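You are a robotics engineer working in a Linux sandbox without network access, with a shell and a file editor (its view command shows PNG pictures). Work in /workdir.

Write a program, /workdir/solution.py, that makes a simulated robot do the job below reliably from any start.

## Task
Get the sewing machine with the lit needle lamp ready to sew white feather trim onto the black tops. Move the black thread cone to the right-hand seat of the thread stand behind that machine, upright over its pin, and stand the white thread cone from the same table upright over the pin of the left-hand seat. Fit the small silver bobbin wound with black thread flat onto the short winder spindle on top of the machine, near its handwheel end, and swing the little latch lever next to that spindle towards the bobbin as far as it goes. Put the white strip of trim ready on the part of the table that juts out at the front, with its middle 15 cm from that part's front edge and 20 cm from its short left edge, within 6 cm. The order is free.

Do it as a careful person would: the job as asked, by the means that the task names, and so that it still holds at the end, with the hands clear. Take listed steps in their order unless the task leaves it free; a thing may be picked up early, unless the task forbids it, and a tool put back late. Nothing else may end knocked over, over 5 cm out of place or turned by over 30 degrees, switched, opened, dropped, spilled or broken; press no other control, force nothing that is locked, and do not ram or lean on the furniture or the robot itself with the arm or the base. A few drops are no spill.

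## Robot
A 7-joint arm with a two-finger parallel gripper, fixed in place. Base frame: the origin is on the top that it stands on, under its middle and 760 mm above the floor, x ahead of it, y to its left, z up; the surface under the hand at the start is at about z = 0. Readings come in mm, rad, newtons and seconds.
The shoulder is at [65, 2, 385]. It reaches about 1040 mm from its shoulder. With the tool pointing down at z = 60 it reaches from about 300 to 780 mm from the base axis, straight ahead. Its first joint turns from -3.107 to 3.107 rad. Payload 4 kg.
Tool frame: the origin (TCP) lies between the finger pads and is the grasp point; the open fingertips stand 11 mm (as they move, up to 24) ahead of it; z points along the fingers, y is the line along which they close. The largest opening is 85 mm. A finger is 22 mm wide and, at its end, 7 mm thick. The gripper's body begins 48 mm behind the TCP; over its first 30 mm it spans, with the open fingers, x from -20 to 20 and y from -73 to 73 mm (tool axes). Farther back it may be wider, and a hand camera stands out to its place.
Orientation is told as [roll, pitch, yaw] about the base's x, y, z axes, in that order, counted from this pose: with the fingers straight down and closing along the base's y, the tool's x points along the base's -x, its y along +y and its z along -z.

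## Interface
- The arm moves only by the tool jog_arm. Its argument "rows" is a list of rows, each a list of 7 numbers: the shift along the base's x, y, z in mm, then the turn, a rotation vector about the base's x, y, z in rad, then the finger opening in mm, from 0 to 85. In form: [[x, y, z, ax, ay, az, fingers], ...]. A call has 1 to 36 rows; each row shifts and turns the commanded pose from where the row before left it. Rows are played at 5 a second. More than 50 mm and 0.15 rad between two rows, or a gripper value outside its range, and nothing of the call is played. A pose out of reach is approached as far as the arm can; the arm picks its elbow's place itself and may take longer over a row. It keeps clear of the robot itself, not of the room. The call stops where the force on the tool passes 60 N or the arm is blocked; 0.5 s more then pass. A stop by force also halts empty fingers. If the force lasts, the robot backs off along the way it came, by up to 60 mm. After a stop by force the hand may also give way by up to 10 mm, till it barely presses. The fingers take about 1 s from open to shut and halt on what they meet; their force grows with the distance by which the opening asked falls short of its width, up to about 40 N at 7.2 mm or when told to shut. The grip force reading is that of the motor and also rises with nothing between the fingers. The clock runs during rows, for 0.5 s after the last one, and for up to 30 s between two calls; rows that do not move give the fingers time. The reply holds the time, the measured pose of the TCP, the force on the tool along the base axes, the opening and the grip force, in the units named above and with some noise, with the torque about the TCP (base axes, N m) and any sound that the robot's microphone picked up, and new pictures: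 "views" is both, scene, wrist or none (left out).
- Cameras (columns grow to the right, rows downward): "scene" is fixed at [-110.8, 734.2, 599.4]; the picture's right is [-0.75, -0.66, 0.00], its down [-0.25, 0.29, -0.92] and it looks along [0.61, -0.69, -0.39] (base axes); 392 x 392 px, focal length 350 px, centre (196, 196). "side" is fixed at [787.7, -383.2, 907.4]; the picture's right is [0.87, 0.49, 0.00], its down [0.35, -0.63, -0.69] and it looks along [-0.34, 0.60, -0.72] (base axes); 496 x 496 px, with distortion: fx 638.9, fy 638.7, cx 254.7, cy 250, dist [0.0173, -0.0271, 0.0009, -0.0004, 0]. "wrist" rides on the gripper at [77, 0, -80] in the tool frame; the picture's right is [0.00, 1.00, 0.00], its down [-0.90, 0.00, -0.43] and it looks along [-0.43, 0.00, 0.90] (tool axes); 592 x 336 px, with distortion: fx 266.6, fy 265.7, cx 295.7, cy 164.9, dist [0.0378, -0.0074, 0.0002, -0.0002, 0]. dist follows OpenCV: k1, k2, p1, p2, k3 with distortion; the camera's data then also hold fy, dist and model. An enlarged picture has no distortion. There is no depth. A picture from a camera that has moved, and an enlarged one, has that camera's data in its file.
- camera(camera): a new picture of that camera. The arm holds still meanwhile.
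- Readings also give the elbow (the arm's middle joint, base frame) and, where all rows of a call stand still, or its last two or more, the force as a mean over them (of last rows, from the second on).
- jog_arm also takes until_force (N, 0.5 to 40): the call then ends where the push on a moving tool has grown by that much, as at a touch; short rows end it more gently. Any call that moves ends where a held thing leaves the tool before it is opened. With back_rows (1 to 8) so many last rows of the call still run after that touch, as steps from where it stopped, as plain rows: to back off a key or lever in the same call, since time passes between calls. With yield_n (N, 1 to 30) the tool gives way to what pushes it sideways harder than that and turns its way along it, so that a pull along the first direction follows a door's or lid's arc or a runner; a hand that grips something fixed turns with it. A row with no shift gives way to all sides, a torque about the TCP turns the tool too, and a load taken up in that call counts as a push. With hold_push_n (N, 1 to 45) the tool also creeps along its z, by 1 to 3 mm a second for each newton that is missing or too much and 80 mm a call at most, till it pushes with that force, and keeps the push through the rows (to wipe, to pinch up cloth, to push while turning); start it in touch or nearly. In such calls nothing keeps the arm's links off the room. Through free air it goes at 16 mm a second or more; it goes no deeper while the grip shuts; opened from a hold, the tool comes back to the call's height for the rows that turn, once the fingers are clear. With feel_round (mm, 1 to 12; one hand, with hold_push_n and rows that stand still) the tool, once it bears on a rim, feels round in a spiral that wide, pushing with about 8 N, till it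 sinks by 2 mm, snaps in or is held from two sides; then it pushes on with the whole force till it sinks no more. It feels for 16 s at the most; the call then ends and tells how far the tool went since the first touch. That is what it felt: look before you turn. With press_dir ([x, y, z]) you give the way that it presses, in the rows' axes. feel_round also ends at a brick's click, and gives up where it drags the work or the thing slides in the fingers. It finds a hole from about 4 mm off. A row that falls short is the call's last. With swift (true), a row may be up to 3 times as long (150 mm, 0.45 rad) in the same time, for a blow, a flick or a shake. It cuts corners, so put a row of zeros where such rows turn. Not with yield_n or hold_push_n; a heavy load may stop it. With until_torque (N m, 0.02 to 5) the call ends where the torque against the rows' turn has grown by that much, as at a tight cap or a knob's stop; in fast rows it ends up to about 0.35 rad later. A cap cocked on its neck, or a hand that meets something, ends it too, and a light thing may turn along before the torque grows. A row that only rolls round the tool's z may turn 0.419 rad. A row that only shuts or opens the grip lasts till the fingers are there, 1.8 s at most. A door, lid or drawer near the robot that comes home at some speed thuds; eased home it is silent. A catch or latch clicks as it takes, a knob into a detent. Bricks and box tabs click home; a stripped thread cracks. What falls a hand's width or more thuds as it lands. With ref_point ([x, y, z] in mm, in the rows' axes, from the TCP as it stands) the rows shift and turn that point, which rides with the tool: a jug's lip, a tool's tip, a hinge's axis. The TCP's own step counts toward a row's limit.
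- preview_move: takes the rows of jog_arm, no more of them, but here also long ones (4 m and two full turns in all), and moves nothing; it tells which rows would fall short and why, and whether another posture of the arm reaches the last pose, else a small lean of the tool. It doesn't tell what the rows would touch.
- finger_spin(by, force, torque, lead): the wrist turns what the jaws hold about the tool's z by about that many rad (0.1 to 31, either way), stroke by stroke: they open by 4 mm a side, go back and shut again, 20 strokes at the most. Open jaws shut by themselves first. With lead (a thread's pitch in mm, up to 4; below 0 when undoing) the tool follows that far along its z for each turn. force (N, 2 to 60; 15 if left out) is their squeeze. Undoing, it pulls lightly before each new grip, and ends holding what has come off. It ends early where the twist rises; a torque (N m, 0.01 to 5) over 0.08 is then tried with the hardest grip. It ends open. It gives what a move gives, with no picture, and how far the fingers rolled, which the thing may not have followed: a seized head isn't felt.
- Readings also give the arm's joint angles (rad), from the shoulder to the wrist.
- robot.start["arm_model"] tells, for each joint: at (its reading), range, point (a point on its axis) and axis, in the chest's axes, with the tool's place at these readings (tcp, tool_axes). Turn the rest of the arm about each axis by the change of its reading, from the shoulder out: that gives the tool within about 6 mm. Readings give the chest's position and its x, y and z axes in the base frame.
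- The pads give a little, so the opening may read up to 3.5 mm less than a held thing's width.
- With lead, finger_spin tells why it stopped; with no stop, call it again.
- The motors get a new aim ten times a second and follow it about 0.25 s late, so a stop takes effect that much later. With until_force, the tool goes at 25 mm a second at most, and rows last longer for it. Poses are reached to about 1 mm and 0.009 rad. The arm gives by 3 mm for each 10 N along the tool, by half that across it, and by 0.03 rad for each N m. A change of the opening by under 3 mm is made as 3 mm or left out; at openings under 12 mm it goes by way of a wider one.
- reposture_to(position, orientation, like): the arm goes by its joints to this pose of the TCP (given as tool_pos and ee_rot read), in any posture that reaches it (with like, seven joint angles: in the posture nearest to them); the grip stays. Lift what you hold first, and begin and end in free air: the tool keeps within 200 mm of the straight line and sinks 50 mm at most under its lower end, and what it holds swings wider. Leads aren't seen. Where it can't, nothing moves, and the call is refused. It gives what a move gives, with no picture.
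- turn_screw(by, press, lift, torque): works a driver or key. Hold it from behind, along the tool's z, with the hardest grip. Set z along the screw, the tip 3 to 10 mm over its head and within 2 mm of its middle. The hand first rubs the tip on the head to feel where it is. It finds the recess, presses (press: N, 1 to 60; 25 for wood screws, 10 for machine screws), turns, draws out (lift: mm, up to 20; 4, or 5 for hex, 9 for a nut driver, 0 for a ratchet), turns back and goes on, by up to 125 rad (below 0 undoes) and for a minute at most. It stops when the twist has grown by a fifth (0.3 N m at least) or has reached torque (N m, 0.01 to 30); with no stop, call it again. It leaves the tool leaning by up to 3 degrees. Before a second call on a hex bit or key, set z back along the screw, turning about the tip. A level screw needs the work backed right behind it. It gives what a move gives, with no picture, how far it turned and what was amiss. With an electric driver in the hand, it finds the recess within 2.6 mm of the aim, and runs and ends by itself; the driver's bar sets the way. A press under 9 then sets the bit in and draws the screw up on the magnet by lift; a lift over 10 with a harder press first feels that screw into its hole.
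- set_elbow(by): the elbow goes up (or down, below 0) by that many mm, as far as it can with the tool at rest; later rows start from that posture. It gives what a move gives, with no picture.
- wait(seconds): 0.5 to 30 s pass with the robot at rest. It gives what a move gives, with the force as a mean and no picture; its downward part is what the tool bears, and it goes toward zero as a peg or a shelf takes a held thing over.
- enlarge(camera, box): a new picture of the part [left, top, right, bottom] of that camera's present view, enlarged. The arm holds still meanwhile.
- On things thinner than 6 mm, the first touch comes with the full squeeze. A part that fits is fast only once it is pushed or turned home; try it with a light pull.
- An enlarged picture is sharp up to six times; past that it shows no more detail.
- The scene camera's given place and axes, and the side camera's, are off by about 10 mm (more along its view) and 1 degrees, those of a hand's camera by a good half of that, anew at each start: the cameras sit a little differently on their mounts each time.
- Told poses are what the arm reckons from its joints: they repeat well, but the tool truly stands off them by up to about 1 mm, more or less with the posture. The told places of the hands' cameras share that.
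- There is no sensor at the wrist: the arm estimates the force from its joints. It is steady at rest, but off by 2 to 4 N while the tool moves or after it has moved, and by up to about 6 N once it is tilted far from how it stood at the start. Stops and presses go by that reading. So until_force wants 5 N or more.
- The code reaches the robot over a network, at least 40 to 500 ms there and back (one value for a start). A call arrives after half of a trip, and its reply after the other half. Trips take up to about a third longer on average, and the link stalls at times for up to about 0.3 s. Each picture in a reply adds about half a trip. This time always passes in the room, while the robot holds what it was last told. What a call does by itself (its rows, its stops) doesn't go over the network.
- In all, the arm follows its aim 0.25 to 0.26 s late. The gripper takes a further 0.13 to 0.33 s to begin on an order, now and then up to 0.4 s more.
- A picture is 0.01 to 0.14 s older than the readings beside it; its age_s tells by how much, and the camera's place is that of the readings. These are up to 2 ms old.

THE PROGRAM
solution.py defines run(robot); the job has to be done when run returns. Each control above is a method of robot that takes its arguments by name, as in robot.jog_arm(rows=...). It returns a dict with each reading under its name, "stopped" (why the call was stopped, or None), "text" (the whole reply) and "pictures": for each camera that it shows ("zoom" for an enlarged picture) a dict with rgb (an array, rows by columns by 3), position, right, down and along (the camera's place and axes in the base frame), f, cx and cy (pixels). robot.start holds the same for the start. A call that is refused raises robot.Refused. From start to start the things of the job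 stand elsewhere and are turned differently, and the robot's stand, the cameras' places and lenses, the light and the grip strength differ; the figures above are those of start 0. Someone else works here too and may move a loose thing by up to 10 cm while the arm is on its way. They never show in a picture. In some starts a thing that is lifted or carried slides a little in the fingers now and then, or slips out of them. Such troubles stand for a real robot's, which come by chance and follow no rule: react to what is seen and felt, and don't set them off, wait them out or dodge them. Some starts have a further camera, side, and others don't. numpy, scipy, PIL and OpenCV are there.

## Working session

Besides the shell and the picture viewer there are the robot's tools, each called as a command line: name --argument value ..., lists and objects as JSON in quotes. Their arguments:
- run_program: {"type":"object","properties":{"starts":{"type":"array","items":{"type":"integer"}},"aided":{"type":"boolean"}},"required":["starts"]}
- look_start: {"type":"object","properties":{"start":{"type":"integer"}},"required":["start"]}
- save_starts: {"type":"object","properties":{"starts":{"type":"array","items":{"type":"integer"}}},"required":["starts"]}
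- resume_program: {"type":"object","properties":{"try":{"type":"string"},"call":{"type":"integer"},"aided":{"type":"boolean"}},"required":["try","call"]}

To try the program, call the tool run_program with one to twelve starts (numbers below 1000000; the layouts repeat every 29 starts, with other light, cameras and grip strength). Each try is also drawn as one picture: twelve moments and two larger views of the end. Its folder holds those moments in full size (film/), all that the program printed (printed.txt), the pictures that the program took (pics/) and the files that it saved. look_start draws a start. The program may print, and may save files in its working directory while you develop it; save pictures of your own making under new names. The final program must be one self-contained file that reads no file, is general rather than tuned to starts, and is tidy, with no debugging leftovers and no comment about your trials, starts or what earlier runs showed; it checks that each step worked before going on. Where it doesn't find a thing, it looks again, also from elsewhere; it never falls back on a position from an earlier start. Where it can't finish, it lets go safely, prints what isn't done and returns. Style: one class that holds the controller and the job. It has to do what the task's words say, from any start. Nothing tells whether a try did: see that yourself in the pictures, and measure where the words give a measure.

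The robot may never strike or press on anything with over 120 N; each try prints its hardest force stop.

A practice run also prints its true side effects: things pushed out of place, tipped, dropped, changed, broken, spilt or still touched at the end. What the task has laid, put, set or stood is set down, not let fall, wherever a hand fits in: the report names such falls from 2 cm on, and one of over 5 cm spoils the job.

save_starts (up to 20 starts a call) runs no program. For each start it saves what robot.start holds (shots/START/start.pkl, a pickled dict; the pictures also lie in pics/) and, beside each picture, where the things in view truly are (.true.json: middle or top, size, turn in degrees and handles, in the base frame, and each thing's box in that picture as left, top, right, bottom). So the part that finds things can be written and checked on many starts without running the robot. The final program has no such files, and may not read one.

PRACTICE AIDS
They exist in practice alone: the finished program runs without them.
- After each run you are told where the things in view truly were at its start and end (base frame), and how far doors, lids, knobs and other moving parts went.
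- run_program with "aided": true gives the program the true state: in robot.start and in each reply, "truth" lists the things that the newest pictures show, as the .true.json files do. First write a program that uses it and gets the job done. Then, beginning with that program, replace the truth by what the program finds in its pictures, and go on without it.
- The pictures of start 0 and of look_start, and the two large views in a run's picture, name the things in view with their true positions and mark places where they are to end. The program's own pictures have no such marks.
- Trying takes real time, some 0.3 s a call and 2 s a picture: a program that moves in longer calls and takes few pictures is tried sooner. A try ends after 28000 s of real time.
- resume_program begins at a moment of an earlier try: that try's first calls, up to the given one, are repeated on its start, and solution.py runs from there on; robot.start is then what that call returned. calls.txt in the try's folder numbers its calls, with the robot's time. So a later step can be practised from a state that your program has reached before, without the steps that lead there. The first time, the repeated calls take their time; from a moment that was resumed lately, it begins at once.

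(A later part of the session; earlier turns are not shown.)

```bash
cd /workdir; head -c 29000 src/e_job.py
```

```text
    # ------------------------------------------------------------------ the workplace

    def find_table(self):
        for shift, yaw in (((0, 0, 0), HOME_YAW), ((40, 90, 30), HOME_YAW), ((-60, 60, 30), HOME_YAW - 30),
                           ((60, -60, 30), HOME_YAW + 20)):
            table = self.table_in(self.look_from(HOME + shift, yaw, -20))
            if table:
                self.facing, self.corner = table
                self.back = heading(self.facing)
                self.left = np.cross(UP, self.back)
                return True
        return False

    def find_winder(self):
        """Finds the bright disc in its dark ring on top of the machine."""
        for from_left, from_front in ((290, 340), (230, 300), (350, 300)):
            views = self.look_from_each([self.on_table(from_left + shift, from_front + shift / 2, 450)
                                         for shift in (-55, 55)], (-3, 10, 20))
            if len(views) < 2:
                continue
            for score, guess in self.sweep_for_rings(views, self.on_table(from_left - 90, from_front + 20), 240, 1.2,
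                                                     np.arange(150.0, 320.0, 6.0), (WINDER_RADIUS, 15), 2):
                if score > 0.45 and self.calibrate_on_winder(guess):
                    return True
        return False

    def calibrate_on_winder(self, guess):
        """Looks at the winder from all round; that gives both its place and the camera's true place on the hand."""
        self.mount, self.winder = np.zeros(6), guess
        sightings = []
        for turn, lean, distance, above in WINDER_VIEWS:
            yaw = yaw_of(guess) + turn
            position = self.viewpoint(self.winder, yaw, lean, distance, above)
            if not self.in_reach(position, yaw, lean):
                continue
            self.move(position, yaw, lean)
            view = self.look_closely(self.winder, 32)
            centre, radius, share = self.fit_circle(view, self.winder, WINDER_RADIUS, 14, outward=-1, contrast=0.1)
            if share > 0.5:
                span = np.linalg.norm(centre - self.lens_pose(view)[0]) * WINDER_RADIUS / radius
                sightings.append((view, self.project(view, centre), span))
                miss = self.adjust_mount(sightings)
            elif not sightings:
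                return False
        return len(sightings) >= 4 and miss < 2.0

    def adjust_mount(self, sightings):
        """Fits the mount and the winder's place to (view, pixel, distance) sightings; gives the worst miss."""
        def misses(values):
            terms = [0.4 * values[:6] / MOUNT_SPREAD]
            for view, pixel, span in sightings:
                origin, along = self.ray(view, pixel, values[:6])
                offset = values[6:] - origin
                terms += [offset - along * (offset @ along), [0.1 * (offset @ along - span)]]
            return np.concatenate(terms)

        fit = least_squares(misses, np.append(self.mount, self.winder), x_scale="jac", loss="soft_l1", f_scale=0.6)
        self.mount, self.winder = fit.x[:6], fit.x[6:]
        return np.linalg.norm(fit.fun[6:].reshape(-1, 4), axis=1).max()

    def look_at_stand(self, shifts=(-110, -210)):
        """Wide views of what stands behind the machine's handwheel end."""
        return self.look_from_each([self.winder + self.left * shift + self.back * 80 + UP * 260 for shift in shifts],
                                   (32, 40))

    def seat_in(self, views, guess):
        """The middle of an empty seat's top near guess, or None."""
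        fits = [(view, self.fit_circle(view, guess, SEAT_RADIUS, 12, contrast=0.02)) for view in views]
        sightings = [(view, self.project(view, centre)) for view, (centre, _, share) in fits if share > 0.65]
        if len(sightings) < 2:
            return None
        seat, miss = self.triangulate(sightings)
        return seat if miss < 3 and np.linalg.norm(seat - guess) < 25 else None

    def find_seats(self):
        """Finds the thread stand's two seats: raised discs side by side, empty or with a cone on them."""
        for shifts in ((-110, -210), (-50, -150), (-170, -270)):
            views = self.look_at_stand(shifts)
            rings = self.sweep_for_rings(views, self.winder + self.back * 220 + self.left * np.mean(shifts), 260, 2.5,
                                         np.arange(150.0, 380.0, 6.0), (SEAT_RADIUS,), 2)
            cones = [cone for cone in self.cones_in(views) if cone.tube[2] > 2 * TUBE_HEIGHT]
            self.last_seen.update({cone.colour: cone.tube for cone in cones})
            seats = [cone.tube - UP * TUBE_HEIGHT for cone in cones] + [ring for score, ring in rings if score > 0.55]
            for pair in itertools.combinations(seats, 2):
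                apart = np.abs(np.array([UP, self.back, self.left]) @ (pair[0] - pair[1]))
                if apart[0] < 20 and apart[1] < 70 and 2 * SEAT_RADIUS < apart[2] < 260:
                    self.seats = dict(zip(("right", "left"), sorted(pair, key=lambda seat: seat @ self.left)))
                    return True
        return False

    def table_spots(self, first=None):
        """Places to search on the table, beginning with the one given."""
        spots = [self.on_table(*spot) for spot in ((280, 140), (470, 200), (110, 150), (-20, 250))]
        return spots if first is None else [first * FLAT] + spots

    # ------------------------------------------------------------------ the cones

    def look_at_cone(self, tube, colour):
        """Looks at a cone from the front with the hand held as it is for gripping it; gives its tube, or None."""
        self.opening = CONE_OPENING
        views = [self.look_from(self.viewpoint(tube, self.facing, CONE_LEAN, 200, 0, aside), self.facing, CONE_LEAN)
                 for aside in (-11, 11)]
        cones = [cone.tube for cone in self.cones_in(views) if cone.colour == colour]
        return min(cones, key=lambda other: np.linalg.norm(other - tube), default=None)

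    def find_cone(self, colour):
        """The tube of the upright cone of this colour, as seen from close by, or None."""
        def guesses():
            if colour in self.last_seen:
                yield self.last_seen[colour]
            for spot in self.table_spots(self.last_seen.get(colour)):
                yield from (cone.tube for cone in self.cones_in(self.look_down_on(spot)) if cone.colour == colour)
            yield from (cone.tube for cone in self.cones_in(self.look_at_stand()) if cone.colour == colour)

        for guess in guesses():
            tube = self.look_at_cone(guess, colour) if guess[2] > 0.8 * TUBE_HEIGHT else None
            if tube is not None:
                self.last_seen[colour] = tube
                return tube
        return None

    def is_seated(self, tube, side):
        offset = tube - UP * TUBE_HEIGHT - self.seats[side]
        return np.linalg.norm(offset[:2]) < 14 and abs(offset[2]) < 8

    def measure_seat(self, side):
        """Looks at an empty seat with the hand held as it is for setting a cone down."""
        seat = self.seats[side]
        views = [self.look_from(seat + UP * 180 - self.back * 80 + self.left * shift, self.facing, 20)
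                 for shift in (-45, 45)]
        if any(self.is_seated(cone.tube, side) for cone in self.cones_in(views)):
            raise RuntimeError(f"the {side} seat is not free")
        seat = self.seat_in(views, seat)
        if seat is not None:
            self.seats[side] = seat
        self.seats_seen_free.add(side)

    def pick_cone(self, tube):
        """Grips an upright cone; gives the place of its foot."""
        foot = tube - UP * TUBE_HEIGHT
        self.move(foot + UP * CONE_CLEARANCE, self.facing, CONE_LEAN)
        view = self.look()
        if not any(level_distance(self.on_level(view, seen.pixel, tube[2]), tube) < 7 for seen in self.tubes_in(view)):
            raise RuntimeError("the cone is no longer where it was")
        if self.touch(foot + UP * CONE_GRIP_HEIGHT, force=8, step=5):
            raise RuntimeError("the fingers met something on the way down")
        self.grasp(45, 64)
        return foot

    def hang(self):
        """How far the held cone's foot is below the TCP: as it slides, the fingers close in on its taper."""
        return CONE_GRIP_HEIGHT + max(self.held - self.width, 0) / CONE_TAPER

    def seat_cone(self, colour, side):
        if colour in self.last_seen and self.is_seated(self.last_seen[colour], side):
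            self.seats_seen_free.add(side)
        if side not in self.seats_seen_free:
            self.measure_seat(side)
        tube = self.find_cone(colour)
        if tube is None:
            raise RuntimeError("it is not to be seen")
        if self.is_seated(tube, side):
            return True
        foot, seat = self.pick_cone(tube), self.seats[side]
        clear = SEAT_PIN_HEIGHT + 25
        self.move(foot * FLAT + UP * (seat[2] + clear + CONE_GRIP_HEIGHT), step=30)
        if foot[2] > CONE_HEIGHT:
            self.move(self.tcp - self.back * POLE_DETOUR)
        for spot in (seat - self.back * POLE_DETOUR, seat):
            self.move(spot + UP * (clear + self.hang()))
        for miss in (0, -9 * self.back, 9 * self.back, 9 * self.left, -9 * self.left):
            self.move(seat + miss + UP * (SEAT_PIN_HEIGHT + 12 + self.hang()))
            if self.touch(seat + miss + UP * (self.hang() - 15), step=4) and self.tcp[2] - self.hang() < seat[2] + 9:
                break
            self.move(self.tcp * FLAT + UP * (seat[2] + clear + self.hang()))
        else:
            self.move(self.tcp - self.back * POLE_DETOUR)
            raise RuntimeError("it does not go over the pin")
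        self.release(CONE_OPENING - 4)
        self.last_seen[colour] = seat + UP * TUBE_HEIGHT
        self.move(self.tcp * FLAT + UP * (seat[2] + CONE_CLEARANCE), step=25)
        tube = self.look_at_cone(self.last_seen[colour], colour)
        return tube is not None and self.is_seated(tube, side)

    # ------------------------------------------------------------------ the bobbin and its latch

    def find_bobbin(self):
        """The middle of the bobbin's top face, or None."""
        self.opening = WIDE_OPEN
        for spot in self.table_spots(self.last_seen.get("bobbin")):
            for view in self.look_down_on(spot, shifts=(0,)):
                for guess in self.dark_spots_in(view, BOBBIN_HEIGHT)[:6]:
                    bobbin = self.bobbin_in(self.look_closely(guess, 30), guess, 12)
                    if bobbin:
                        self.last_seen["bobbin"] = bobbin.top
                        return bobbin.top
        return None

    def pick_bobbin(self, top):
        """Grips the bobbin by its rim; gives the middle of its underside in the tool's axes."""
        yaw, lean = self.facing, BOBBIN_LEAN
        fingers = attitude(yaw, lean)[:, 2] * self.tip_length(2 * BOBBIN_RADIUS)
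        self.opening = BOBBIN_OPENING
        self.travel(top * FLAT - fingers + UP * 60, yaw, lean)
        for clearance in (60, 18):
            self.move(top * FLAT - fingers + UP * clearance)
            bobbin = self.bobbin_in(self.look_closely(top, 24), top, 12)
            if not bobbin:
                raise RuntimeError("it is no longer where it was")
            self.last_seen["bobbin"] = top = bobbin.top
        self.move(top * FLAT - fingers + UP * 16)
        for _ in range(2):
            if self.touch(top * FLAT - fingers + UP * BOBBIN_GRIP_HEIGHT, force=8):
                raise RuntimeError("the fingers met something on the way down")
        self.grasp(17, 24)
        return self.axes.T @ (top * FLAT - self.tcp)

    def bobbin_in_hand(self, grip):
        """Looks at the held bobbin; gives the middle of its underside in the tool's axes."""
        guess = self.tcp + self.axes @ grip + UP * BOBBIN_HEIGHT
        bobbin = self.bobbin_in(self.look_closely(guess, 16), guess, 7)
        return self.axes.T @ (bobbin.by_size - UP * BOBBIN_HEIGHT - self.tcp) if bobbin else grip

    def bobbin_is_fitted(self):
        """Whether a bobbin's flange shows flat round the spindle, at its height over the winder's disc."""
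        yaw, lean = self.facing, BOBBIN_LEAN + 4
        top = self.winder + UP * BOBBIN_HEIGHT
        self.travel(self.viewpoint(top, yaw, lean, 160), yaw, lean)
        centre, radius, share = self.fit_circle(self.look_closely(top, 24), top, BOBBIN_RADIUS, 3, contrast=0.01)
        return share > 0.5 and level_distance(centre, top) < 2.5 and abs(radius - BOBBIN_RADIUS) < 0.5

    def fit_bobbin(self):
        if self.last_seen.get("bobbin") is self.winder and self.bobbin_is_fitted():
            return True
        top = self.find_bobbin()
        if top is None:
            raise RuntimeError("it is not to be seen")
        grip = self.pick_bobbin(top)
        self.move(self.tcp + UP * 25, step=10)
        grip = self.bobbin_in_hand(grip)
        self.move(self.on_table(290, 200, self.tcp[2]), step=25)
        self.move(self.tcp * FLAT + UP * (self.winder[2] + 70), step=25)
        self.move(self.winder + UP * (SPINDLE_HEIGHT + 20) - self.axes @ grip, step=25)
        grip = self.bobbin_in_hand(grip)

        def height():
            return (self.tcp + self.axes @ grip - self.winder)[2]

        for miss in (0, 3 * self.back, -3 * self.back, 3 * self.left, -3 * self.left):
            self.move(self.winder + miss + UP * (SPINDLE_HEIGHT + 7) - self.axes @ grip)
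            self.touch(self.winder + miss - UP * 6 - self.axes @ grip, step=2)
            if height() > SPINDLE_HEIGHT / 2:
                self.read(self.robot.jog_arm(rows=[[0] * 7] * 5, hold_push_n=8, feel_round=3, press_dir=[0, 0, -1]))
            if height() < SPINDLE_HEIGHT / 2:
                break
            self.move(self.tcp + UP * 10)
            grip = self.bobbin_in_hand(grip)
        else:
            raise RuntimeError("it does not go onto the spindle")
        self.release(2 * BOBBIN_RADIUS + 7)
        self.last_seen["bobbin"] = self.winder
        self.move(self.tcp + UP * 50)
        return self.bobbin_is_fitted()

    def find_latch(self):
        self.opening = WIDE_OPEN
        for turn, lean in ((-200, -11), (-135, -14), (-250, -14)):
            yaw = yaw_of(self.winder) + turn
            position = self.viewpoint(self.winder, yaw, lean, 200, 25.5 + lean)
            if self.in_reach(position, yaw, lean):
                self.travel(position, yaw, lean)
                latch = self.latch_in(self.look_closely(self.winder, 55))
                if latch:
                    return latch
        raise RuntimeError("it is not to be seen")

    def swing_latch(self):
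        end, way = self.find_latch()
        if self.latch_at_rest is None:
            self.latch_at_rest = yaw_of(way)
        push = np.cross(UP, way) * np.sign(np.cross(UP, way) @ (self.winder - end))
        yaw, lean = yaw_of(push) + 3, BOBBIN_LEAN
        start = (end - way * 7 - push * 22) * FLAT + UP * (self.winder[2] + 28)
        self.fingers(0)
        self.travel(start + UP * 45, yaw, lean)
        if self.touch(start, force=8):
            raise RuntimeError("the fingers met something beside the latch")
        stopped = self.touch(start + push * 40 - way * 5, force=self.latch_force, step=1.5)
        self.latch_force = min(self.latch_force + 8, 40)
        self.jog(start)
        self.move(start + UP * 50)
        return stopped and abs(wrapped(yaw_of(self.find_latch()[1]) - self.latch_at_rest)) > 16

    # ------------------------------------------------------------------ the trim

    def find_trim(self):
        self.opening = WIDE_OPEN
        for spot in self.table_spots(self.last_seen.get("trim", self.on_table(400, 150))):
            strips = [strip for strip in map(self.trim_in, self.look_down_on(spot, shifts=(-40, 40))) if strip]
            if strips:
                strip = max(strips, key=lambda strip: strip.length)
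                self.last_seen["trim"] = strip.middle
                return strip
        raise RuntimeError("it is not to be seen")

    def lay_trim(self):
        goal = self.on_table(200, 150)
        strip = self.find_trim()
        if level_distance(strip.middle, goal) < 25:
            return True
        fingers = self.tip_length(TRIM_OPENING)
        outward = heading(strip.yaw + 90) * np.sign(heading(strip.yaw + 90) @ strip.middle)
        yaw = yaw_of(-outward)
        lean = next((lean for lean in (10, 16, 22, 28, 34, 0, -12)
                     if self.in_reach(strip.middle - attitude(yaw, lean)[:, 2] * fingers, yaw, lean - 4)), 22)

        def tips_at(spot, yaw, lean):
            return spot - attitude(yaw, lean)[:, 2] * fingers

        self.travel(tips_at(strip.middle + UP * 150, yaw, lean), yaw, lean)
        self.move(tips_at(strip.middle + UP * 45, yaw, lean))
        seen = self.trim_in(self.look())
        if not seen or level_distance(seen.middle, strip.middle) > 40:
            raise RuntimeError("it is no longer where it was")
        strip = seen
        self.fingers(TRIM_OPENING)
        self.move(tips_at(strip.middle + UP * 18, yaw, lean))
        if not self.touch(tips_at(strip.middle - UP * 5, yaw, lean), step=2):
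            raise RuntimeError("the fingers did not come down on the trim")
        self.brush((TRIM_OPENING, 20, 10, 0, 0))
        self.grasp(0.8, 15)
        height = UP * (self.tcp[2] - tips_at(0, yaw, lean)[2] + 8)
        self.move(self.tcp + UP * 8)
        turning = self.on_table(300, 150)
        self.move(tips_at(strip.middle + unit(turning - strip.middle) * 60 - self.back * 20 + height, yaw, lean), step=15)
        self.move(tips_at(turning + height, yaw, 0), lean=0, step=15)
        self.move(tips_at(goal + height, self.facing, 0), self.facing, step=15)
        self.touch(self.tcp - UP * 20, step=2)
        self.held = None
        self.brush((0, 15, 30, 45, 45))
        self.last_seen["trim"] = goal
        self.move(self.tcp + UP * 60)
        self.fingers(WIDE_OPEN)
        return level_distance(self.find_trim().middle, goal) < 25

    # ------------------------------------------------------------------ the whole job

    def clear_hand(self):
        """Takes what the hand still holds back the way it came and sets it down; opens the hand and lifts it away."""
        if self.held is not None:
            self.held = None
            for pose in self.trail[:0:-1]:
                self.jog(*pose, step=25)
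            self.touch(self.trail[0][0] - UP * 15)
        self.yaw, self.lean = self.angles[0], -self.angles[1]
        self.fingers(min(self.width + 12, WIDE_OPEN))
        self.jog(self.tcp + UP * 80, step=25)
        self.fingers(WIDE_OPEN)

    def attempt(self, name, step, tries=4):
        for _ in range(tries):
            try:
                if abs(self.joints[2]) > 0.9 or abs(self.joints[4]) > 1.6:
                    self.take_posture()
                if step():
                    return True
                print(f"{name}: not yet as it should be")
            except (RuntimeError, self.robot.Refused) as trouble:
                print(f"{name}: {trouble}")
                self.clear_hand()
        return False

    def run(self):
        self.take_posture()
        for name, step in (("the table", self.find_table), ("the winder", self.find_winder),
                           ("the table's corner", self.find_table), ("the thread stand", self.find_seats)):
            if not self.attempt(f"finding {name}", step, 2):
                print(f"Nothing is done: {name} was not found.")
                return
        steps = (("the black cone", lambda: self.seat_cone("black", "right")),
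                 ("the white cone", lambda: self.seat_cone("white", "left")),
                 ("the bobbin", self.fit_bobbin), ("the latch", self.swing_latch), ("the trim", self.lay_trim))
        undone = [name for name, step in steps if not self.attempt(name, step)]
        print("Not done: " + ", ".join(undone) + "." if undone else "The machine is ready.")
```

```bash
cd /workdir; cat src/z_run.py dev/mk.sh dev/dbg.py dev/lg.py dev/pv.py dev/ed.py dev/off.py; ls runs
```

```text
def run(robot):
    Job(robot).run()
cd /workdir; cat src/[a-z]_*.py > solution.py; [ "$1" = d ] && cat dev/dbg.py >> solution.py; python -m py_compile solution.py && wc -l solution.py


# ---- development wrapper
import pickle, sys, traceback
class Dbg(Job):
    def __init__(s,robot):
        s.log=[]; s.lines=[]; s.truth=None; s.clock=0; s.ctx=''
        super().__init__(robot)
    def say(s,*a):
        s.lines.append(f'{s.clock:6.1f} '+' '.join(str(np.round(x,1)) if isinstance(x,(np.ndarray,float)) else str(x) for x in a))
    def read(s,reply):
        s.clock=reply.get('clock',0); s.reply=reply
        st=reply.get('stopped'); who=[f.name for f in traceback.extract_stack()[:-1] if f.name not in('jog','read','<module>','run','attempt','wrapped_')][-2:]
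        tr=[(t['name'][:6],t['centre'],t.get('tilt')) for t in reply.get('truth') or [] if t['name'] in('thread cone','bobbin','feather trim') and np.linalg.norm(np.subtract(t['centre'],reply['tool_pos']))<140]
        s.say('  .',*who,reply['tool_pos'],'w',reply['gripper_width'],(st or '')[:70],reply.get('heard') or '',('F',np.round(reply['ft_force']).tolist()) if np.linalg.norm(reply['ft_force'])>7 else '',tr or '','q',' '.join('%.1f'%x for x in reply['joint angles']))
        super().read(reply)
    def as_view(s,p):
        v=super().as_view(p); who=[f.name for f in traceback.extract_stack()[:-1] if f.name not in('look','look_from','<module>','run','attempt','wrapped_','look_closely','guesses')][-1]
        s.log.append(dict(tag=who,pic=dict(p),w=s.width,mount=s.mount.copy(),tcp=s.tcp,axes=s.axes,clock=s.clock,state={k:getattr(s,k,None) for k in('corner','back','left','facing','winder')}))
        s.say('PIC',len(s.log)-1,who); v.index=len(s.log)-1; return v
def _wrap(name):
    def wrapped_(s,*a,**k):
        r=getattr(Job,name)(s,*a,**k)
        def f(x):
            if isinstance(x,(list,tuple)): return [f(y) for y in x]
            if isinstance(x,SimpleNamespace): return {k:f(v) for k,v in vars(x).items()} if not hasattr(x,'rgb') else x.index
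            return np.round(x,2).tolist() if isinstance(x,(np.ndarray,float)) else x
        s.say('=',name,f(r)); return r
    setattr(Dbg,name,wrapped_)
for _n in [n for n in vars(Job) if n.endswith('_in') and n not in('tubes_in',) or n in('sweep_for_rings','adjust_mount','bobbin_is_fitted','bobbin_in_hand')]: _wrap(_n)
def run(robot):
    J=Dbg(robot); t=__import__('time').process_time()
    try: J.run()
    finally:
        J.say('mount',J.mount[:3],np.degrees(J.mount[3:]),'winder',J.winder,'seats',{k:np.round(v,1).tolist() for k,v in J.seats.items()})
        open('log.txt','w').write('\n'.join(J.lines)+'\n'); pickle.dump(J.log,open('log.pkl','wb'))
        print(J.lines[-1],'cpu',round(__import__('time').process_time()-t))
import sys,glob,re
# compact view of a run's log: lg.py RUN [t0 t1] [all]
r=glob.glob(f'/workdir/runs/{sys.argv[1]}*')[0]; t0,t1=(float(sys.argv[2]),float(sys.argv[3])) if len(sys.argv)>3 else (0,1e9)
for l in open(r+'/log.txt'):
    t=float(l.split()[0])
    if t0<=t<=t1 and ('all' in sys.argv or not re.search(r' \. .*(move|travel|fingers) \[[^]]*\] w [\d.]+\s*q',l)): print(re.sub(r'\.0\b','',re.sub(' +',' ',l.rstrip())).replace('stopped in row','STOP').replace('the force on the tool changed by as much as was ask','force')[:230])
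import sys,pickle,cv2,numpy as np,glob
# usage: pv.py run cols scale idx...
r=glob.glob(f'/workdir/runs/{sys.argv[1]}*')[0]; L=pickle.load(open(r+'/log.pkl','rb')); cols=int(sys.argv[2]); sc=float(sys.argv[3]); idx=[]
for a in sys.argv[4:]:
    if '-' in a: x,y=a.split('-'); idx+=list(range(int(x),min(int(y)+1,len(L))))
    else: idx.append(int(a))
w,h=int(592*sc),int(336*sc); M=np.zeros(((len(idx)+cols-1)//cols*h,cols*w,3),np.uint8)
for k,i in enumerate(idx):
    im=cv2.resize(np.ascontiguousarray(L[i]['pic']['rgb'][...,::-1]),(w,h),interpolation=cv2.INTER_AREA); cv2.putText(im,f"{i} {L[i]['tag']}",(4,14),0,0.45,(0,255,255),1); M[k//cols*h:k//cols*h+h,k%cols*w:k%cols*w+w]=im
cv2.imwrite('/workdir/dev/a.png',M)
import glob
def sub(old,new,count=1):
    hits=[f for f in sorted(glob.glob('/workdir/src/*.py')) if old in open(f).read()]
    assert len(hits)==1,(hits,old[:60]); s=open(hits[0]).read(); assert count!=1 or s.count(old)==1,(s.count(old),old[:60]); open(hits[0],'w').write(s.replace(old,new))
def fn(name,new):
    """replace method `name` (up to the next def / section line) by new text"""
    import re
    for f in sorted(glob.glob('/workdir/src/*.py')):
        s=open(f).read(); m=re.search(r'(    @staticmethod\n)?    def '+name+r'\(',s)
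        if m:
            n=re.search(r'\n    (def |@|# ---)',s[m.end():]); end=m.end()+n.start()+1 if n else len(s)
            open(f,'w').write(s[:m.start()]+(new.strip('\n')+'\n\n' if new.strip() else '')+s[end:]); return
    raise KeyError(name)
import pickle,glob,numpy as np,cv2,time,os,re
np.set_printoptions(precision=2,suppress=True,linewidth=170)
src=''.join(open(f).read() for f in sorted(glob.glob('/workdir/src/[a-y]_*.py')))
exec(compile(src,'src','exec'))
RUNS=['010_start12']+['011_start%d'%s for s in (1,2,4,6,7,41)]
def load(r):
    L=pickle.load(open(f'/workdir/runs/{r}/log.pkl','rb')); J=Job.__new__(Job); J.mount=np.zeros(6)
    J.tip_length=lambda w=None: 11+13*(1-(J.width/85)**2.6)
    Vs={}
    for e in L:
        if e['cam']!='wrist': continue
        J.width=e['w'] or 0; v=J.as_view(e['pic']); v.truth=e['truth']; v.e=e; Vs.setdefault(e['tag'],[]).append(v)
    T={}
    for e in L:
        for t in e['truth'] or []:
            if t['name']=='winder spindle' and 'top' not in t: continue
            T.setdefault(t['name'],t)
    return J,Vs,T
def logged(run):
    r=glob.glob(f'/workdir/runs/{run}*')[0]; L=pickle.load(open(r+'/log.pkl','rb')); J=Job.__new__(Job)
    def view(i):
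        e=L[i]; J.width=e['w']; J.mount=e['mount']; J.tcp=e['tcp']; J.axes=e['axes']
        for k,x in e['state'].items(): setattr(J,k,x)
        return J.as_view(e['pic'])
    return J,L,view
002_start1
004_start0
005_start3
006_start3
007_start3
008_start3
009_start1
009_start12
009_start2
009_start4
009_start6
009_start7
010_start12
011_start1
011_start2
011_start4
011_start41
011_start6
011_start7
012_start12
013_start1
014_start12
015_start1
016_start1
017_start1
018_start2
018_start41
018_start6
018_start7
019_start41
020_start41
021_start2
021_start41
021_start6
022_start10
022_start11
022_start13
022_start14
022_start15
022_start16
022_start8
022_start9
```

run_program --starts '[8,13,14,17,18,19]' --aided true

```text
start 8: the program ran to its end; ended at 331 s after 176 calls; force stops 0; side effects: none; picture: runs/023_start8/film.png
truly, at the start (base frame, mm): thread cone middle [725.0, 32.0, 318.0], turned -135.0 degrees; thread stand second seat top [583.0, -67.0, 260.0], turned -135.0 degrees; thread cone middle [317.0, 397.0, 58.0], turned -180.0 degrees; thread stand first seat top [725.0, 32.0, 260.0], turned -135.0 degrees; bobbin middle [394.0, 435.0, 5.0], turned 152.0 degrees; winder spindle top [647.0, 272.0, 226.0], turned -135.0 degrees; bobbin winder latch middle [629.0, 248.0, 233.0], turned to 0.0 degrees (shut 0.0, open 26.0); feather trim middle [212.0, 141.0, 1.0], its own corners [[114.0, 222.0, 1.0], [296.0, 46.0, 2.0], [315.0, 70.0, 1.0], [137.0, 241.0, 1.0]], 100% lying open; sewing table front strip top [134.0, 120.0, 0.0], turned -135.0 degrees
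truly, at the end (base frame, mm): thread cone middle [584.0, -66.0, 318.0], turned -134.0 degrees; thread stand second seat top [583.0, -67.0, 260.0], turned -135.0 degrees; thread cone middle [726.0, 32.0, 318.0], turned -179.0 degrees; thread stand first seat top [725.0, 32.0, 260.0], turned -135.0 degrees; bobbin middle [647.0, 273.0, 231.0], turned 158.0 degrees; winder spindle top [647.0, 272.0, 226.0], turned -135.0 degrees; bobbin winder latch middle [635.0, 251.0, 233.0], turned to 26.0 degrees (shut 0.0, open 26.0); feather trim middle [447.0, 416.0, 1.0], its own corners [[371.0, 323.0, 1.0], [531.0, 502.0, 1.0], [505.0, 517.0, 1.0], [353.0, 348.0, 1.0]], 100% lying open; sewing table front strip top [134.0, 120.0, 0.0], turned -135.0 degrees; sew button middle [606.0, 321.0, 176.0], slid to -0.0 (shut 0.0, open 3.0); needle lamp button middle [585.0, 300.0, 176.0], slid to -0.0 (shut 0.0, open 3.0); power switch middle [561.0, 277.0, 176.0], turned to 14.0 degrees (shut -14.0, open 14.0); winder spindle middle [647.0, 272.0, 225.0], turned to 1.6 degrees (shut 0.0, open 360.0); stitch length dial middle [582.0, 295.0, 98.0], turned to 0.0 degrees (shut -90.0, open 90.0); handwheel middle [547.0, 172.0, 150.0], turned to 0.0 degrees (shut 0.0, open 360.0); reverse lever middle [552.0, 297.0, 56.0], turned to -0.0 degrees (shut 0.0, open 24.0)
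truly, parts that move: bobbin winder latch turns from 0 (shut) to 26 (open) degrees: 0 at the start, 0 to 26 on the way, 26 at the end; power switch turns from -14 (shut) to 14 (open) degrees: 14 at the start, 14 to 14 on the way, 14 at the end; winder spindle turns from 0 (shut) to 360 (open) degrees: 0 at the start, 0 to 1.6 on the way, 1.6 at the end; needle lamp button slides from 0 (shut) to 3 (open) mm: -0 at the start, -0 to -0 on the way, -0 at the end; handwheel turns from 0 (shut) to 360 (open) degrees: 0 at the start, 0 to 0 on the way, 0 at the end; sew button slides from 0 (shut) to 3 (open) mm: -0 at the start, -0 to -0 on the way, -0 at the end; stitch length dial turns from -90 (shut) to 90 (open) degrees: 0 at the start, 0 to 0 on the way, 0 at the end; pre-tension knob turns from 0 (shut) to 180 (open) degrees: 90 at the start, 90 to 90 on the way, 90 at the end
the black cone: it slipped out of the fingers
the white cone: it slipped out of the fingers
The machine is ready.
 330.7 mount [ 0.5  1.5 19.9] [-0.3 -0.2  0.1] winder [647.9 274.2 227. ] seats {'right': [584.2, -65.4, 260.7], 'left': [725.5, 33.9, 260.7]} cpu 4

start 13: the program ran to its end; ended at 268 s after 147 calls; force stops 0; side effects: none; picture: runs/023_start13/film.png
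truly, at the start (base frame, mm): thread cone middle [760.0, 67.0, 318.0], turned -135.0 degrees; thread stand second seat top [619.0, -32.0, 260.0], turned -135.0 degrees; thread cone middle [407.0, 343.0, 58.0], turned 3.0 degrees; thread stand first seat top [760.0, 67.0, 260.0], turned -135.0 degrees; bobbin middle [493.0, 391.0, 5.0], turned 124.0 degrees; winder spindle top [682.0, 308.0, 226.0], turned -135.0 degrees; bobbin winder latch middle [664.0, 283.0, 233.0], turned to 0.0 degrees (shut 0.0, open 26.0); feather trim middle [247.0, 177.0, 1.0], its own corners [[149.0, 257.0, 1.0], [332.0, 82.0, 2.0], [350.0, 106.0, 1.0], [172.0, 276.0, 1.0]], 100% lying open; sewing table front strip top [170.0, 156.0, 0.0], turned -135.0 degrees
truly, at the end (base frame, mm): thread cone middle [618.0, -31.0, 318.0], turned -125.0 degrees; thread stand second seat top [619.0, -32.0, 260.0], turned -135.0 degrees; thread cone middle [762.0, 66.0, 318.0], turned 3.0 degrees; thread stand first seat top [760.0, 67.0, 260.0], turned -135.0 degrees; bobbin middle [683.0, 308.0, 231.0], turned 113.0 degrees; winder spindle top [682.0, 308.0, 226.0], turned -135.0 degrees; bobbin winder latch middle [670.0, 286.0, 233.0], turned to 26.0 degrees (shut 0.0, open 26.0); feather trim middle [481.0, 440.0, 1.0], its own corners [[397.0, 346.0, 1.0], [576.0, 522.0, 1.0], [552.0, 540.0, 1.0], [380.0, 371.0, 1.0]], 100% lying open; sewing table front strip top [170.0, 156.0, 0.0], turned -135.0 degrees; power switch middle [596.0, 312.0, 176.0], turned to 14.0 degrees (shut -14.0, open 14.0); needle lamp button middle [621.0, 335.0, 176.0], slid to -0.0 (shut 0.0, open 3.0); sew button middle [641.0, 356.0, 176.0], slid to -0.0 (shut 0.0, open 3.0); winder spindle middle [682.0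, 308.0, 225.0], turned to 20.0 degrees (shut 0.0, open 360.0); handwheel middle [582.0, 207.0, 150.0], turned to 0.0 degrees (shut 0.0, open 360.0); stitch length dial middle [617.0, 331.0, 98.0], turned to 0.0 degrees (shut -90.0, open 90.0); reverse lever middle [588.0, 332.0, 56.0], turned to -0.0 degrees (shut 0.0, open 24.0)
truly, parts that move: bobbin winder latch turns from 0 (shut) to 26 (open) degrees: 0 at the start, 0 to 26 on the way, 26 at the end; power switch turns from -14 (shut) to 14 (open) degrees: 14 at the start, 14 to 14 on the way, 14 at the end; handwheel turns from 0 (shut) to 360 (open) degrees: 0 at the start, 0 to 0 on the way, 0 at the end; winder spindle turns from 0 (shut) to 360 (open) degrees: 0 at the start, 0 to 21.1 on the way, 20 at the end; needle lamp button slides from 0 (shut) to 3 (open) mm: -0 at the start, -0 to -0 on the way, -0 at the end; sew button slides from 0 (shut) to 3 (open) mm: -0 at the start, -0 to -0 on the way, -0 at the end; stitch length dial turns from -90 (shut) to 90 (open) degrees: 0 at the start, 0 to 0 on the way, 0 at the end; reverse lever turns from 0 (shut) to 24 (open) degrees: -0 at the start, -0 to -0 on the way, -0 at the end
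The machine is ready.
 267.8 mount [-2.3 -1.1 -2.1] [ 0.5  0.3 -0.2] winder [683.3 307.7 227. ] seats {'right': [618.9, -32.0, 261.0], 'left': [761.2, 66.5, 260.2]} cpu 4

start 14: the program ran to its end; ended at 316 s after 202 calls; force stops 0; side effects: cone white tipped; picture: runs/023_start14/film.png
truly, at the start (base frame, mm): thread cone middle [725.0, 32.0, 318.0], turned -135.0 degrees; thread stand second seat top [583.0, -67.0, 260.0], turned -135.0 degrees; thread cone middle [365.0, 289.0, 58.0], turned 7.0 degrees; thread stand first seat top [725.0, 32.0, 260.0], turned -135.0 degrees; bobbin middle [387.0, 429.0, 5.0], turned 102.0 degrees; winder spindle top [647.0, 272.0, 226.0], turned -135.0 degrees; bobbin winder latch middle [629.0, 248.0, 233.0], turned to 0.0 degrees (shut 0.0, open 26.0); feather trim middle [212.0, 141.0, 1.0], its own corners [[114.0, 222.0, 1.0], [296.0, 46.0, 2.0], [315.0, 70.0, 1.0], [137.0, 241.0, 1.0]], 100% lying open; sewing table front strip top [134.0, 120.0, 0.0], turned -135.0 degrees
truly, at the end (base frame, mm): thread cone middle [584.0, -68.0, 318.0], turned -135.0 degrees; thread stand second seat top [583.0, -67.0, 260.0], turned -135.0 degrees; thread cone middle [534.0, 443.0, 28.0], turned -34.0 degrees; thread stand first seat top [725.0, 32.0, 260.0], turned -135.0 degrees; bobbin middle [647.0, 272.0, 231.0], turned 113.0 degrees; winder spindle top [647.0, 272.0, 226.0], turned -135.0 degrees; bobbin winder latch middle [635.0, 251.0, 233.0], turned to 26.0 degrees (shut 0.0, open 26.0); feather trim middle [443.0, 396.0, 2.0], its own corners [[361.0, 339.0, 1.0], [494.0, 360.0, 1.0], [520.0, 373.0, 1.0], [346.0, 365.0, 1.0]], 98% lying open; sewing table front strip top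 [134.0, 120.0, 0.0], turned -135.0 degrees; sew button middle [606.0, 321.0, 176.0], slid to -0.0 (shut 0.0, open 3.0); winder spindle middle [647.0, 272.0, 225.0], turned to 58.5 degrees (shut 0.0, open 360.0); needle lamp button middle [585.0, 300.0, 176.0], slid to -0.0 (shut 0.0, open 3.0); power switch middle [561.0, 277.0, 176.0], turned to 14.0 degrees (shut -14.0, open 14.0); pre-tension knob middle [760.0, 462.0, 188.0], turned to 90.0 degrees (shut 0.0, open 180.0); stitch length dial middle [582.0, 295.0, 98.0], turned to 0.0 degrees (shut -90.0, open 90.0); handwheel middle [547.0, 172.0, 150.0], turned to 0.0 degrees (shut 0.0, open 360.0)
truly, parts that move: bobbin winder latch turns from 0 (shut) to 26 (open) degrees: 0 at the start, 0 to 26 on the way, 26 at the end; power switch turns from -14 (shut) to 14 (open) degrees: 14 at the start, 14 to 14 on the way, 14 at the end; winder spindle turns from 0 (shut) to 360 (open) degrees: 0 at the start, 0 to 58.8 on the way, 58.5 at the end; needle lamp button slides from 0 (shut) to 3 (open) mm: -0 at the start, -0 to -0 on the way, -0 at the end; handwheel turns from 0 (shut) to 360 (open) degrees: 0 at the start, 0 to 0 on the way, 0 at the end; sew button slides from 0 (shut) to 3 (open) mm: -0 at the start, -0 to -0 on the way, -0 at the end; stitch length dial turns from -90 (shut) to 90 (open) degrees: 0 at the start, 0 to 0 on the way, 0 at the end; pre-tension knob turns from 0 (shut) to 180 (open) degrees: 90 at the start, 90 to 90 on the way, 90 at the end
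the white cone: it is not to be seen
the white cone: it is not to be seen
the white cone: it is not to be seen
the white cone: it is not to be seen
the trim: not yet as it should be
Not done: the white cone.
 315.8 mount [2.5 1.7 0. ] [0.4 0.2 0.5] winder [646.5 272.9 226.8] seats {'right': [583.2, -66.9, 259.7], 'left': [724.7, 32.4, 260.3]} cpu 5

start 17: the program ran to its end; ended at 254 s after 151 calls; force stops 0; side effects: none; picture: runs/023_start17/film.png
truly, at the start (base frame, mm): thread cone middle [725.0, 32.0, 318.0], turned -135.0 degrees; thread stand second seat top [583.0, -67.0, 260.0], turned -135.0 degrees; thread cone middle [286.0, 385.0, 58.0], turned -63.0 degrees; thread stand first seat top [725.0, 32.0, 260.0], turned -135.0 degrees; bobbin middle [374.0, 443.0, 5.0], turned -10.0 degrees; winder spindle top [647.0, 272.0, 226.0], turned -135.0 degrees; bobbin winder latch middle [629.0, 248.0, 233.0], turned to 0.0 degrees (shut 0.0, open 26.0); feather trim middle [212.0, 141.0, 1.0], its own corners [[114.0, 222.0, 1.0], [296.0, 46.0, 2.0], [315.0, 70.0, 1.0], [137.0, 241.0, 1.0]], 100% lying open; sewing table front strip top [134.0, 120.0, 0.0], turned -135.0 degrees; power switch middle [561.0, 277.0, 176.0], turned to 14.0 degrees (shut -14.0, open 14.0); needle lamp button middle [585.0, 300.0, 176.0], slid to -0.0 (shut 0.0, open 3.0); handwheel middle [547.0, 172.0, 150.0], turned to 0.0 degrees (shut 0.0, open 360.0)
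truly, at the end (base frame, mm): thread cone middle [584.0, -70.0, 318.0], turned -135.0 degrees; thread stand second seat top [583.0, -67.0, 260.0], turned -135.0 degrees; thread cone middle [727.0, 29.0, 318.0], turned -61.0 degrees; thread stand first seat top [725.0, 32.0, 260.0], turned -135.0 degrees; bobbin middle [647.0, 272.0, 231.0], turned -23.0 degrees; winder spindle top [647.0, 272.0, 226.0], turned -135.0 degrees; bobbin winder latch middle [635.0, 251.0, 233.0], turned to 26.0 degrees (shut 0.0, open 26.0); feather trim middle [445.0, 412.0, 1.0], its own corners [[366.0, 319.0, 1.0], [532.0, 498.0, 1.0], [506.0, 514.0, 1.0], [349.0, 343.0, 1.0]], 100% lying open; sewing table front strip top [134.0, 120.0, 0.0], turned -135.0 degrees; sew button middle [606.0, 321.0, 176.0], slid to -0.0 (shut 0.0, open 3.0); needle lamp button middle [585.0, 300.0, 176.0], slid to -0.0 (shut 0.0, open 3.0); power switch middle [561.0, 277.0, 176.0], turned to 14.0 degrees (shut -14.0, open 14.0); winder spindle middle [647.0, 272.0, 225.0], turned to 0.7 degrees (shut 0.0, open 360.0); stitch length dial middle [582.0, 295.0, 98.0], turned to 0.0 degrees (shut -90.0, open 90.0); pre-tension knob middle [760.0, 462.0, 188.0], turned to 90.0 degrees (shut 0.0, open 180.0); handwheel middle [547.0, 172.0, 150.0], turned to 0.0 degrees (shut 0.0, open 360.0)
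truly, parts that move: bobbin winder latch turns from 0 (shut) to 26 (open) degrees: 0 at the start, 0 to 26 on the way, 26 at the end; power switch turns from -14 (shut) to 14 (open) degrees: 14 at the start, 14 to 14 on the way, 14 at the end; needle lamp button slides from 0 (shut) to 3 (open) mm: -0 at the start, -0 to -0 on the way, -0 at the end; handwheel turns from 0 (shut) to 360 (open) degrees: 0 at the start, 0 to 0 on the way, 0 at the end; winder spindle turns from 0 (shut) to 360 (open) degrees: 0 at the start, 0 to 6.4 on the way, 0.7 at the end; sew button slides from 0 (shut) to 3 (open) mm: -0 at the start, -0 to -0 on the way, -0 at the end; stitch length dial turns from -90 (shut) to 90 (open) degrees: 0 at the start, 0 to 0 on the way, 0 at the end; pre-tension knob turns from 0 (shut) to 180 (open) degrees: 90 at the start, 90 to 90 on the way, 90 at the end
The machine is ready.
 253.5 mount [1.  5.9 8.7] [ 0.3  0.3 -0.1] winder [646.1 272.7 226.8] seats {'right': [582.2, -67.1, 260.7], 'left': [723.9, 32.2, 260.6]} cpu 4

start 18: the program ran to its end; ended at 272 s after 159 calls; force stops 0; side effects: none; picture: runs/023_start18/film.png
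truly, at the start (base frame, mm): thread cone middle [760.0, 67.0, 318.0], turned -135.0 degrees; thread stand second seat top [619.0, -32.0, 260.0], turned -135.0 degrees; thread cone middle [344.0, 366.0, 58.0], turned 64.0 degrees; thread stand first seat top [760.0, 67.0, 260.0], turned -135.0 degrees; bobbin middle [429.0, 432.0, 5.0], turned -141.0 degrees; winder spindle top [682.0, 308.0, 226.0], turned -135.0 degrees; bobbin winder latch middle [664.0, 283.0, 233.0], turned to 0.0 degrees (shut 0.0, open 26.0); feather trim middle [247.0, 177.0, 1.0], its own corners [[149.0, 257.0, 1.0], [332.0, 82.0, 2.0], [350.0, 106.0, 1.0], [172.0, 276.0, 1.0]], 100% lying open; sewing table front strip top [170.0, 156.0, 0.0], turned -135.0 degrees; power switch middle [596.0, 312.0, 176.0], turned to 14.0 degrees (shut -14.0, open 14.0); handwheel middle [582.0, 207.0, 150.0], turned to 0.0 degrees (shut 0.0, open 360.0); winder spindle middle [682.0, 308.0, 225.0], turned to 0.0 degrees (shut 0.0, open 360.0); needle lamp button middle [621.0, 335.0, 176.0], slid to -0.0 (shut 0.0, open 3.0); sew button middle [641.0, 356.0, 176.0], slid to -0.0 (shut 0.0, open 3.0)
truly, at the end (base frame, mm): thread cone middle [618.0, -34.0, 318.0], turned -135.0 degrees; thread stand second seat top [619.0, -32.0, 260.0], turned -135.0 degrees; thread cone middle [761.0, 63.0, 318.0], turned 61.0 degrees; thread stand first seat top [760.0, 67.0, 260.0], turned -135.0 degrees; bobbin middle [682.0, 308.0, 231.0], turned -159.0 degrees; winder spindle top [682.0, 308.0, 226.0], turned -135.0 degrees; bobbin winder latch middle [670.0, 286.0, 233.0], turned to 26.0 degrees (shut 0.0, open 26.0); feather trim middle [480.0, 445.0, 1.0], its own corners [[399.0, 352.0, 1.0], [572.0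, 528.0, 1.0], [547.0, 545.0, 1.0], [381.0, 376.0, 1.0]], 100% lying open; sewing table front strip top [170.0, 156.0, 0.0], turned -135.0 degrees; power switch middle [596.0, 312.0, 176.0], turned to 14.0 degrees (shut -14.0, open 14.0); needle lamp button middle [621.0, 335.0, 176.0], slid to -0.0 (shut 0.0, open 3.0); sew button middle [641.0, 356.0, 176.0], slid to -0.0 (shut 0.0, open 3.0); winder spindle middle [682.0, 308.0, 225.0], turned to -194.9 degrees (shut 0.0, open 360.0); handwheel middle [582.0, 207.0, 150.0], turned to 0.0 degrees (shut 0.0, open 360.0); stitch length dial middle [617.0, 331.0, 98.0], turned to 0.0 degrees (shut -90.0, open 90.0); reverse lever middle [588.0, 332.0, 56.0], turned to -0.0 degrees (shut 0.0, open 24.0)
truly, parts that move: bobbin winder latch turns from 0 (shut) to 26 (open) degrees: 0 at the start, 0 to 26 on the way, 26 at the end; power switch turns from -14 (shut) to 14 (open) degrees: 14 at the start, 14 to 14 on the way, 14 at the end; handwheel turns from 0 (shut) to 360 (open) degrees: 0 at the start, 0 to 0 on the way, 0 at the end; winder spindle turns from 0 (shut) to 360 (open) degrees: 0 at the start, -194.9 to 8.3 on the way, -194.9 at the end; needle lamp button slides from 0 (shut) to 3 (open) mm: -0 at the start, -0 to -0 on the way, -0 at the end; sew button slides from 0 (shut) to 3 (open) mm: -0 at the start, -0 to -0 on the way, -0 at the end; stitch length dial turns from -90 (shut) to 90 (open) degrees: 0 at the start, 0 to 0 on the way, 0 at the end; reverse lever turns from 0 (shut) to 24 (open) degrees: -0 at the start, -0 to -0 on the way, -0 at the end
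the white cone: the cone is no longer where it was
The machine is ready.
 271.7 mount [  4.2   3.5 -14.5] [-0.1  0.   0.1] winder [682.1 306.9 226. ] seats {'right': [618.3, -34.1, 259.0], 'left': [760.1, 65.2, 259.1]} cpu 4

start 19: the program ran to its end; ended at 253 s after 163 calls; force stops 0; side effects: none; picture: runs/023_start19/film.png
truly, at the start (base frame, mm): thread cone middle [725.0, 32.0, 318.0], turned -135.0 degrees; thread stand second seat top [583.0, -67.0, 260.0], turned -135.0 degrees; thread cone middle [370.0, 325.0, 58.0], turned 157.0 degrees; thread stand first seat top [725.0, 32.0, 260.0], turned -135.0 degrees; bobbin middle [482.0, 371.0, 5.0], turned -167.0 degrees; winder spindle top [647.0, 272.0, 226.0], turned -135.0 degrees; bobbin winder latch middle [629.0, 248.0, 233.0], turned to 0.0 degrees (shut 0.0, open 26.0); feather trim middle [212.0, 141.0, 1.0], its own corners [[114.0, 222.0, 1.0], [296.0, 46.0, 2.0], [315.0, 70.0, 1.0], [137.0, 241.0, 1.0]], 100% lying open; sewing table front strip top [134.0, 120.0, 0.0], turned -135.0 degrees
truly, at the end (base frame, mm): thread cone middle [585.0, -70.0, 318.0], turned -136.0 degrees; thread stand second seat top [583.0, -67.0, 260.0], turned -135.0 degrees; thread cone middle [729.0, 27.0, 318.0], turned 154.0 degrees; thread stand first seat top [725.0, 32.0, 260.0], turned -135.0 degrees; bobbin middle [647.0, 273.0, 231.0], turned -159.0 degrees; winder spindle top [647.0, 272.0, 226.0], turned -135.0 degrees; bobbin winder latch middle [635.0, 251.0, 233.0], turned to 26.0 degrees (shut 0.0, open 26.0); feather trim middle [439.0, 401.0, 1.0], its own corners [[365.0, 302.0, 1.0], [522.0, 493.0, 1.0], [496.0, 508.0, 1.0], [347.0, 325.0, 1.0]],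 100% lying open; sewing table front strip top [134.0, 120.0, 0.0], turned -135.0 degrees; sew button middle [606.0, 321.0, 176.0], slid to -0.0 (shut 0.0, open 3.0); needle lamp button middle [585.0, 300.0, 176.0], slid to -0.0 (shut 0.0, open 3.0); power switch middle [561.0, 277.0, 176.0], turned to 14.0 degrees (shut -14.0, open 14.0); winder spindle middle [647.0, 272.0, 225.0], turned to 0.7 degrees (shut 0.0, open 360.0); stitch length dial middle [582.0, 295.0, 98.0], turned to 0.0 degrees (shut -90.0, open 90.0); pre-tension knob middle [760.0, 462.0, 188.0], turned to 90.0 degrees (shut 0.0, open 180.0); handwheel middle [547.0, 172.0, 150.0], turned to 0.0 degrees (shut 0.0, open 360.0)
truly, parts that move: bobbin winder latch turns from 0 (shut) to 26 (open) degrees: 0 at the start, 0 to 26 on the way, 26 at the end; power switch turns from -14 (shut) to 14 (open) degrees: 14 at the start, 14 to 14 on the way, 14 at the end; winder spindle turns from 0 (shut) to 360 (open) degrees: 0 at the start, 0 to 0.7 on the way, 0.7 at the end; needle lamp button slides from 0 (shut) to 3 (open) mm: -0 at the start, -0 to -0 on the way, -0 at the end; handwheel turns from 0 (shut) to 360 (open) degrees: 0 at the start, 0 to 0 on the way, 0 at the end; sew button slides from 0 (shut) to 3 (open) mm: -0 at the start, -0 to -0 on the way, -0 at the end; stitch length dial turns from -90 (shut) to 90 (open) degrees: 0 at the start, 0 to 0 on the way, 0 at the end; pre-tension knob turns from 0 (shut) to 180 (open) degrees: 90 at the start, 90 to 90 on the way, 90 at the end
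the bobbin: it is no longer where it was
The machine is ready.
 252.3 mount [0.2 5.1 0.1] [ 0.1 -0.3 -0.1] winder [645.6 273.5 226.8] seats {'right': [582.9, -67.3, 259.6], 'left': [726.1, 31.1, 257.0]} cpu 5
```

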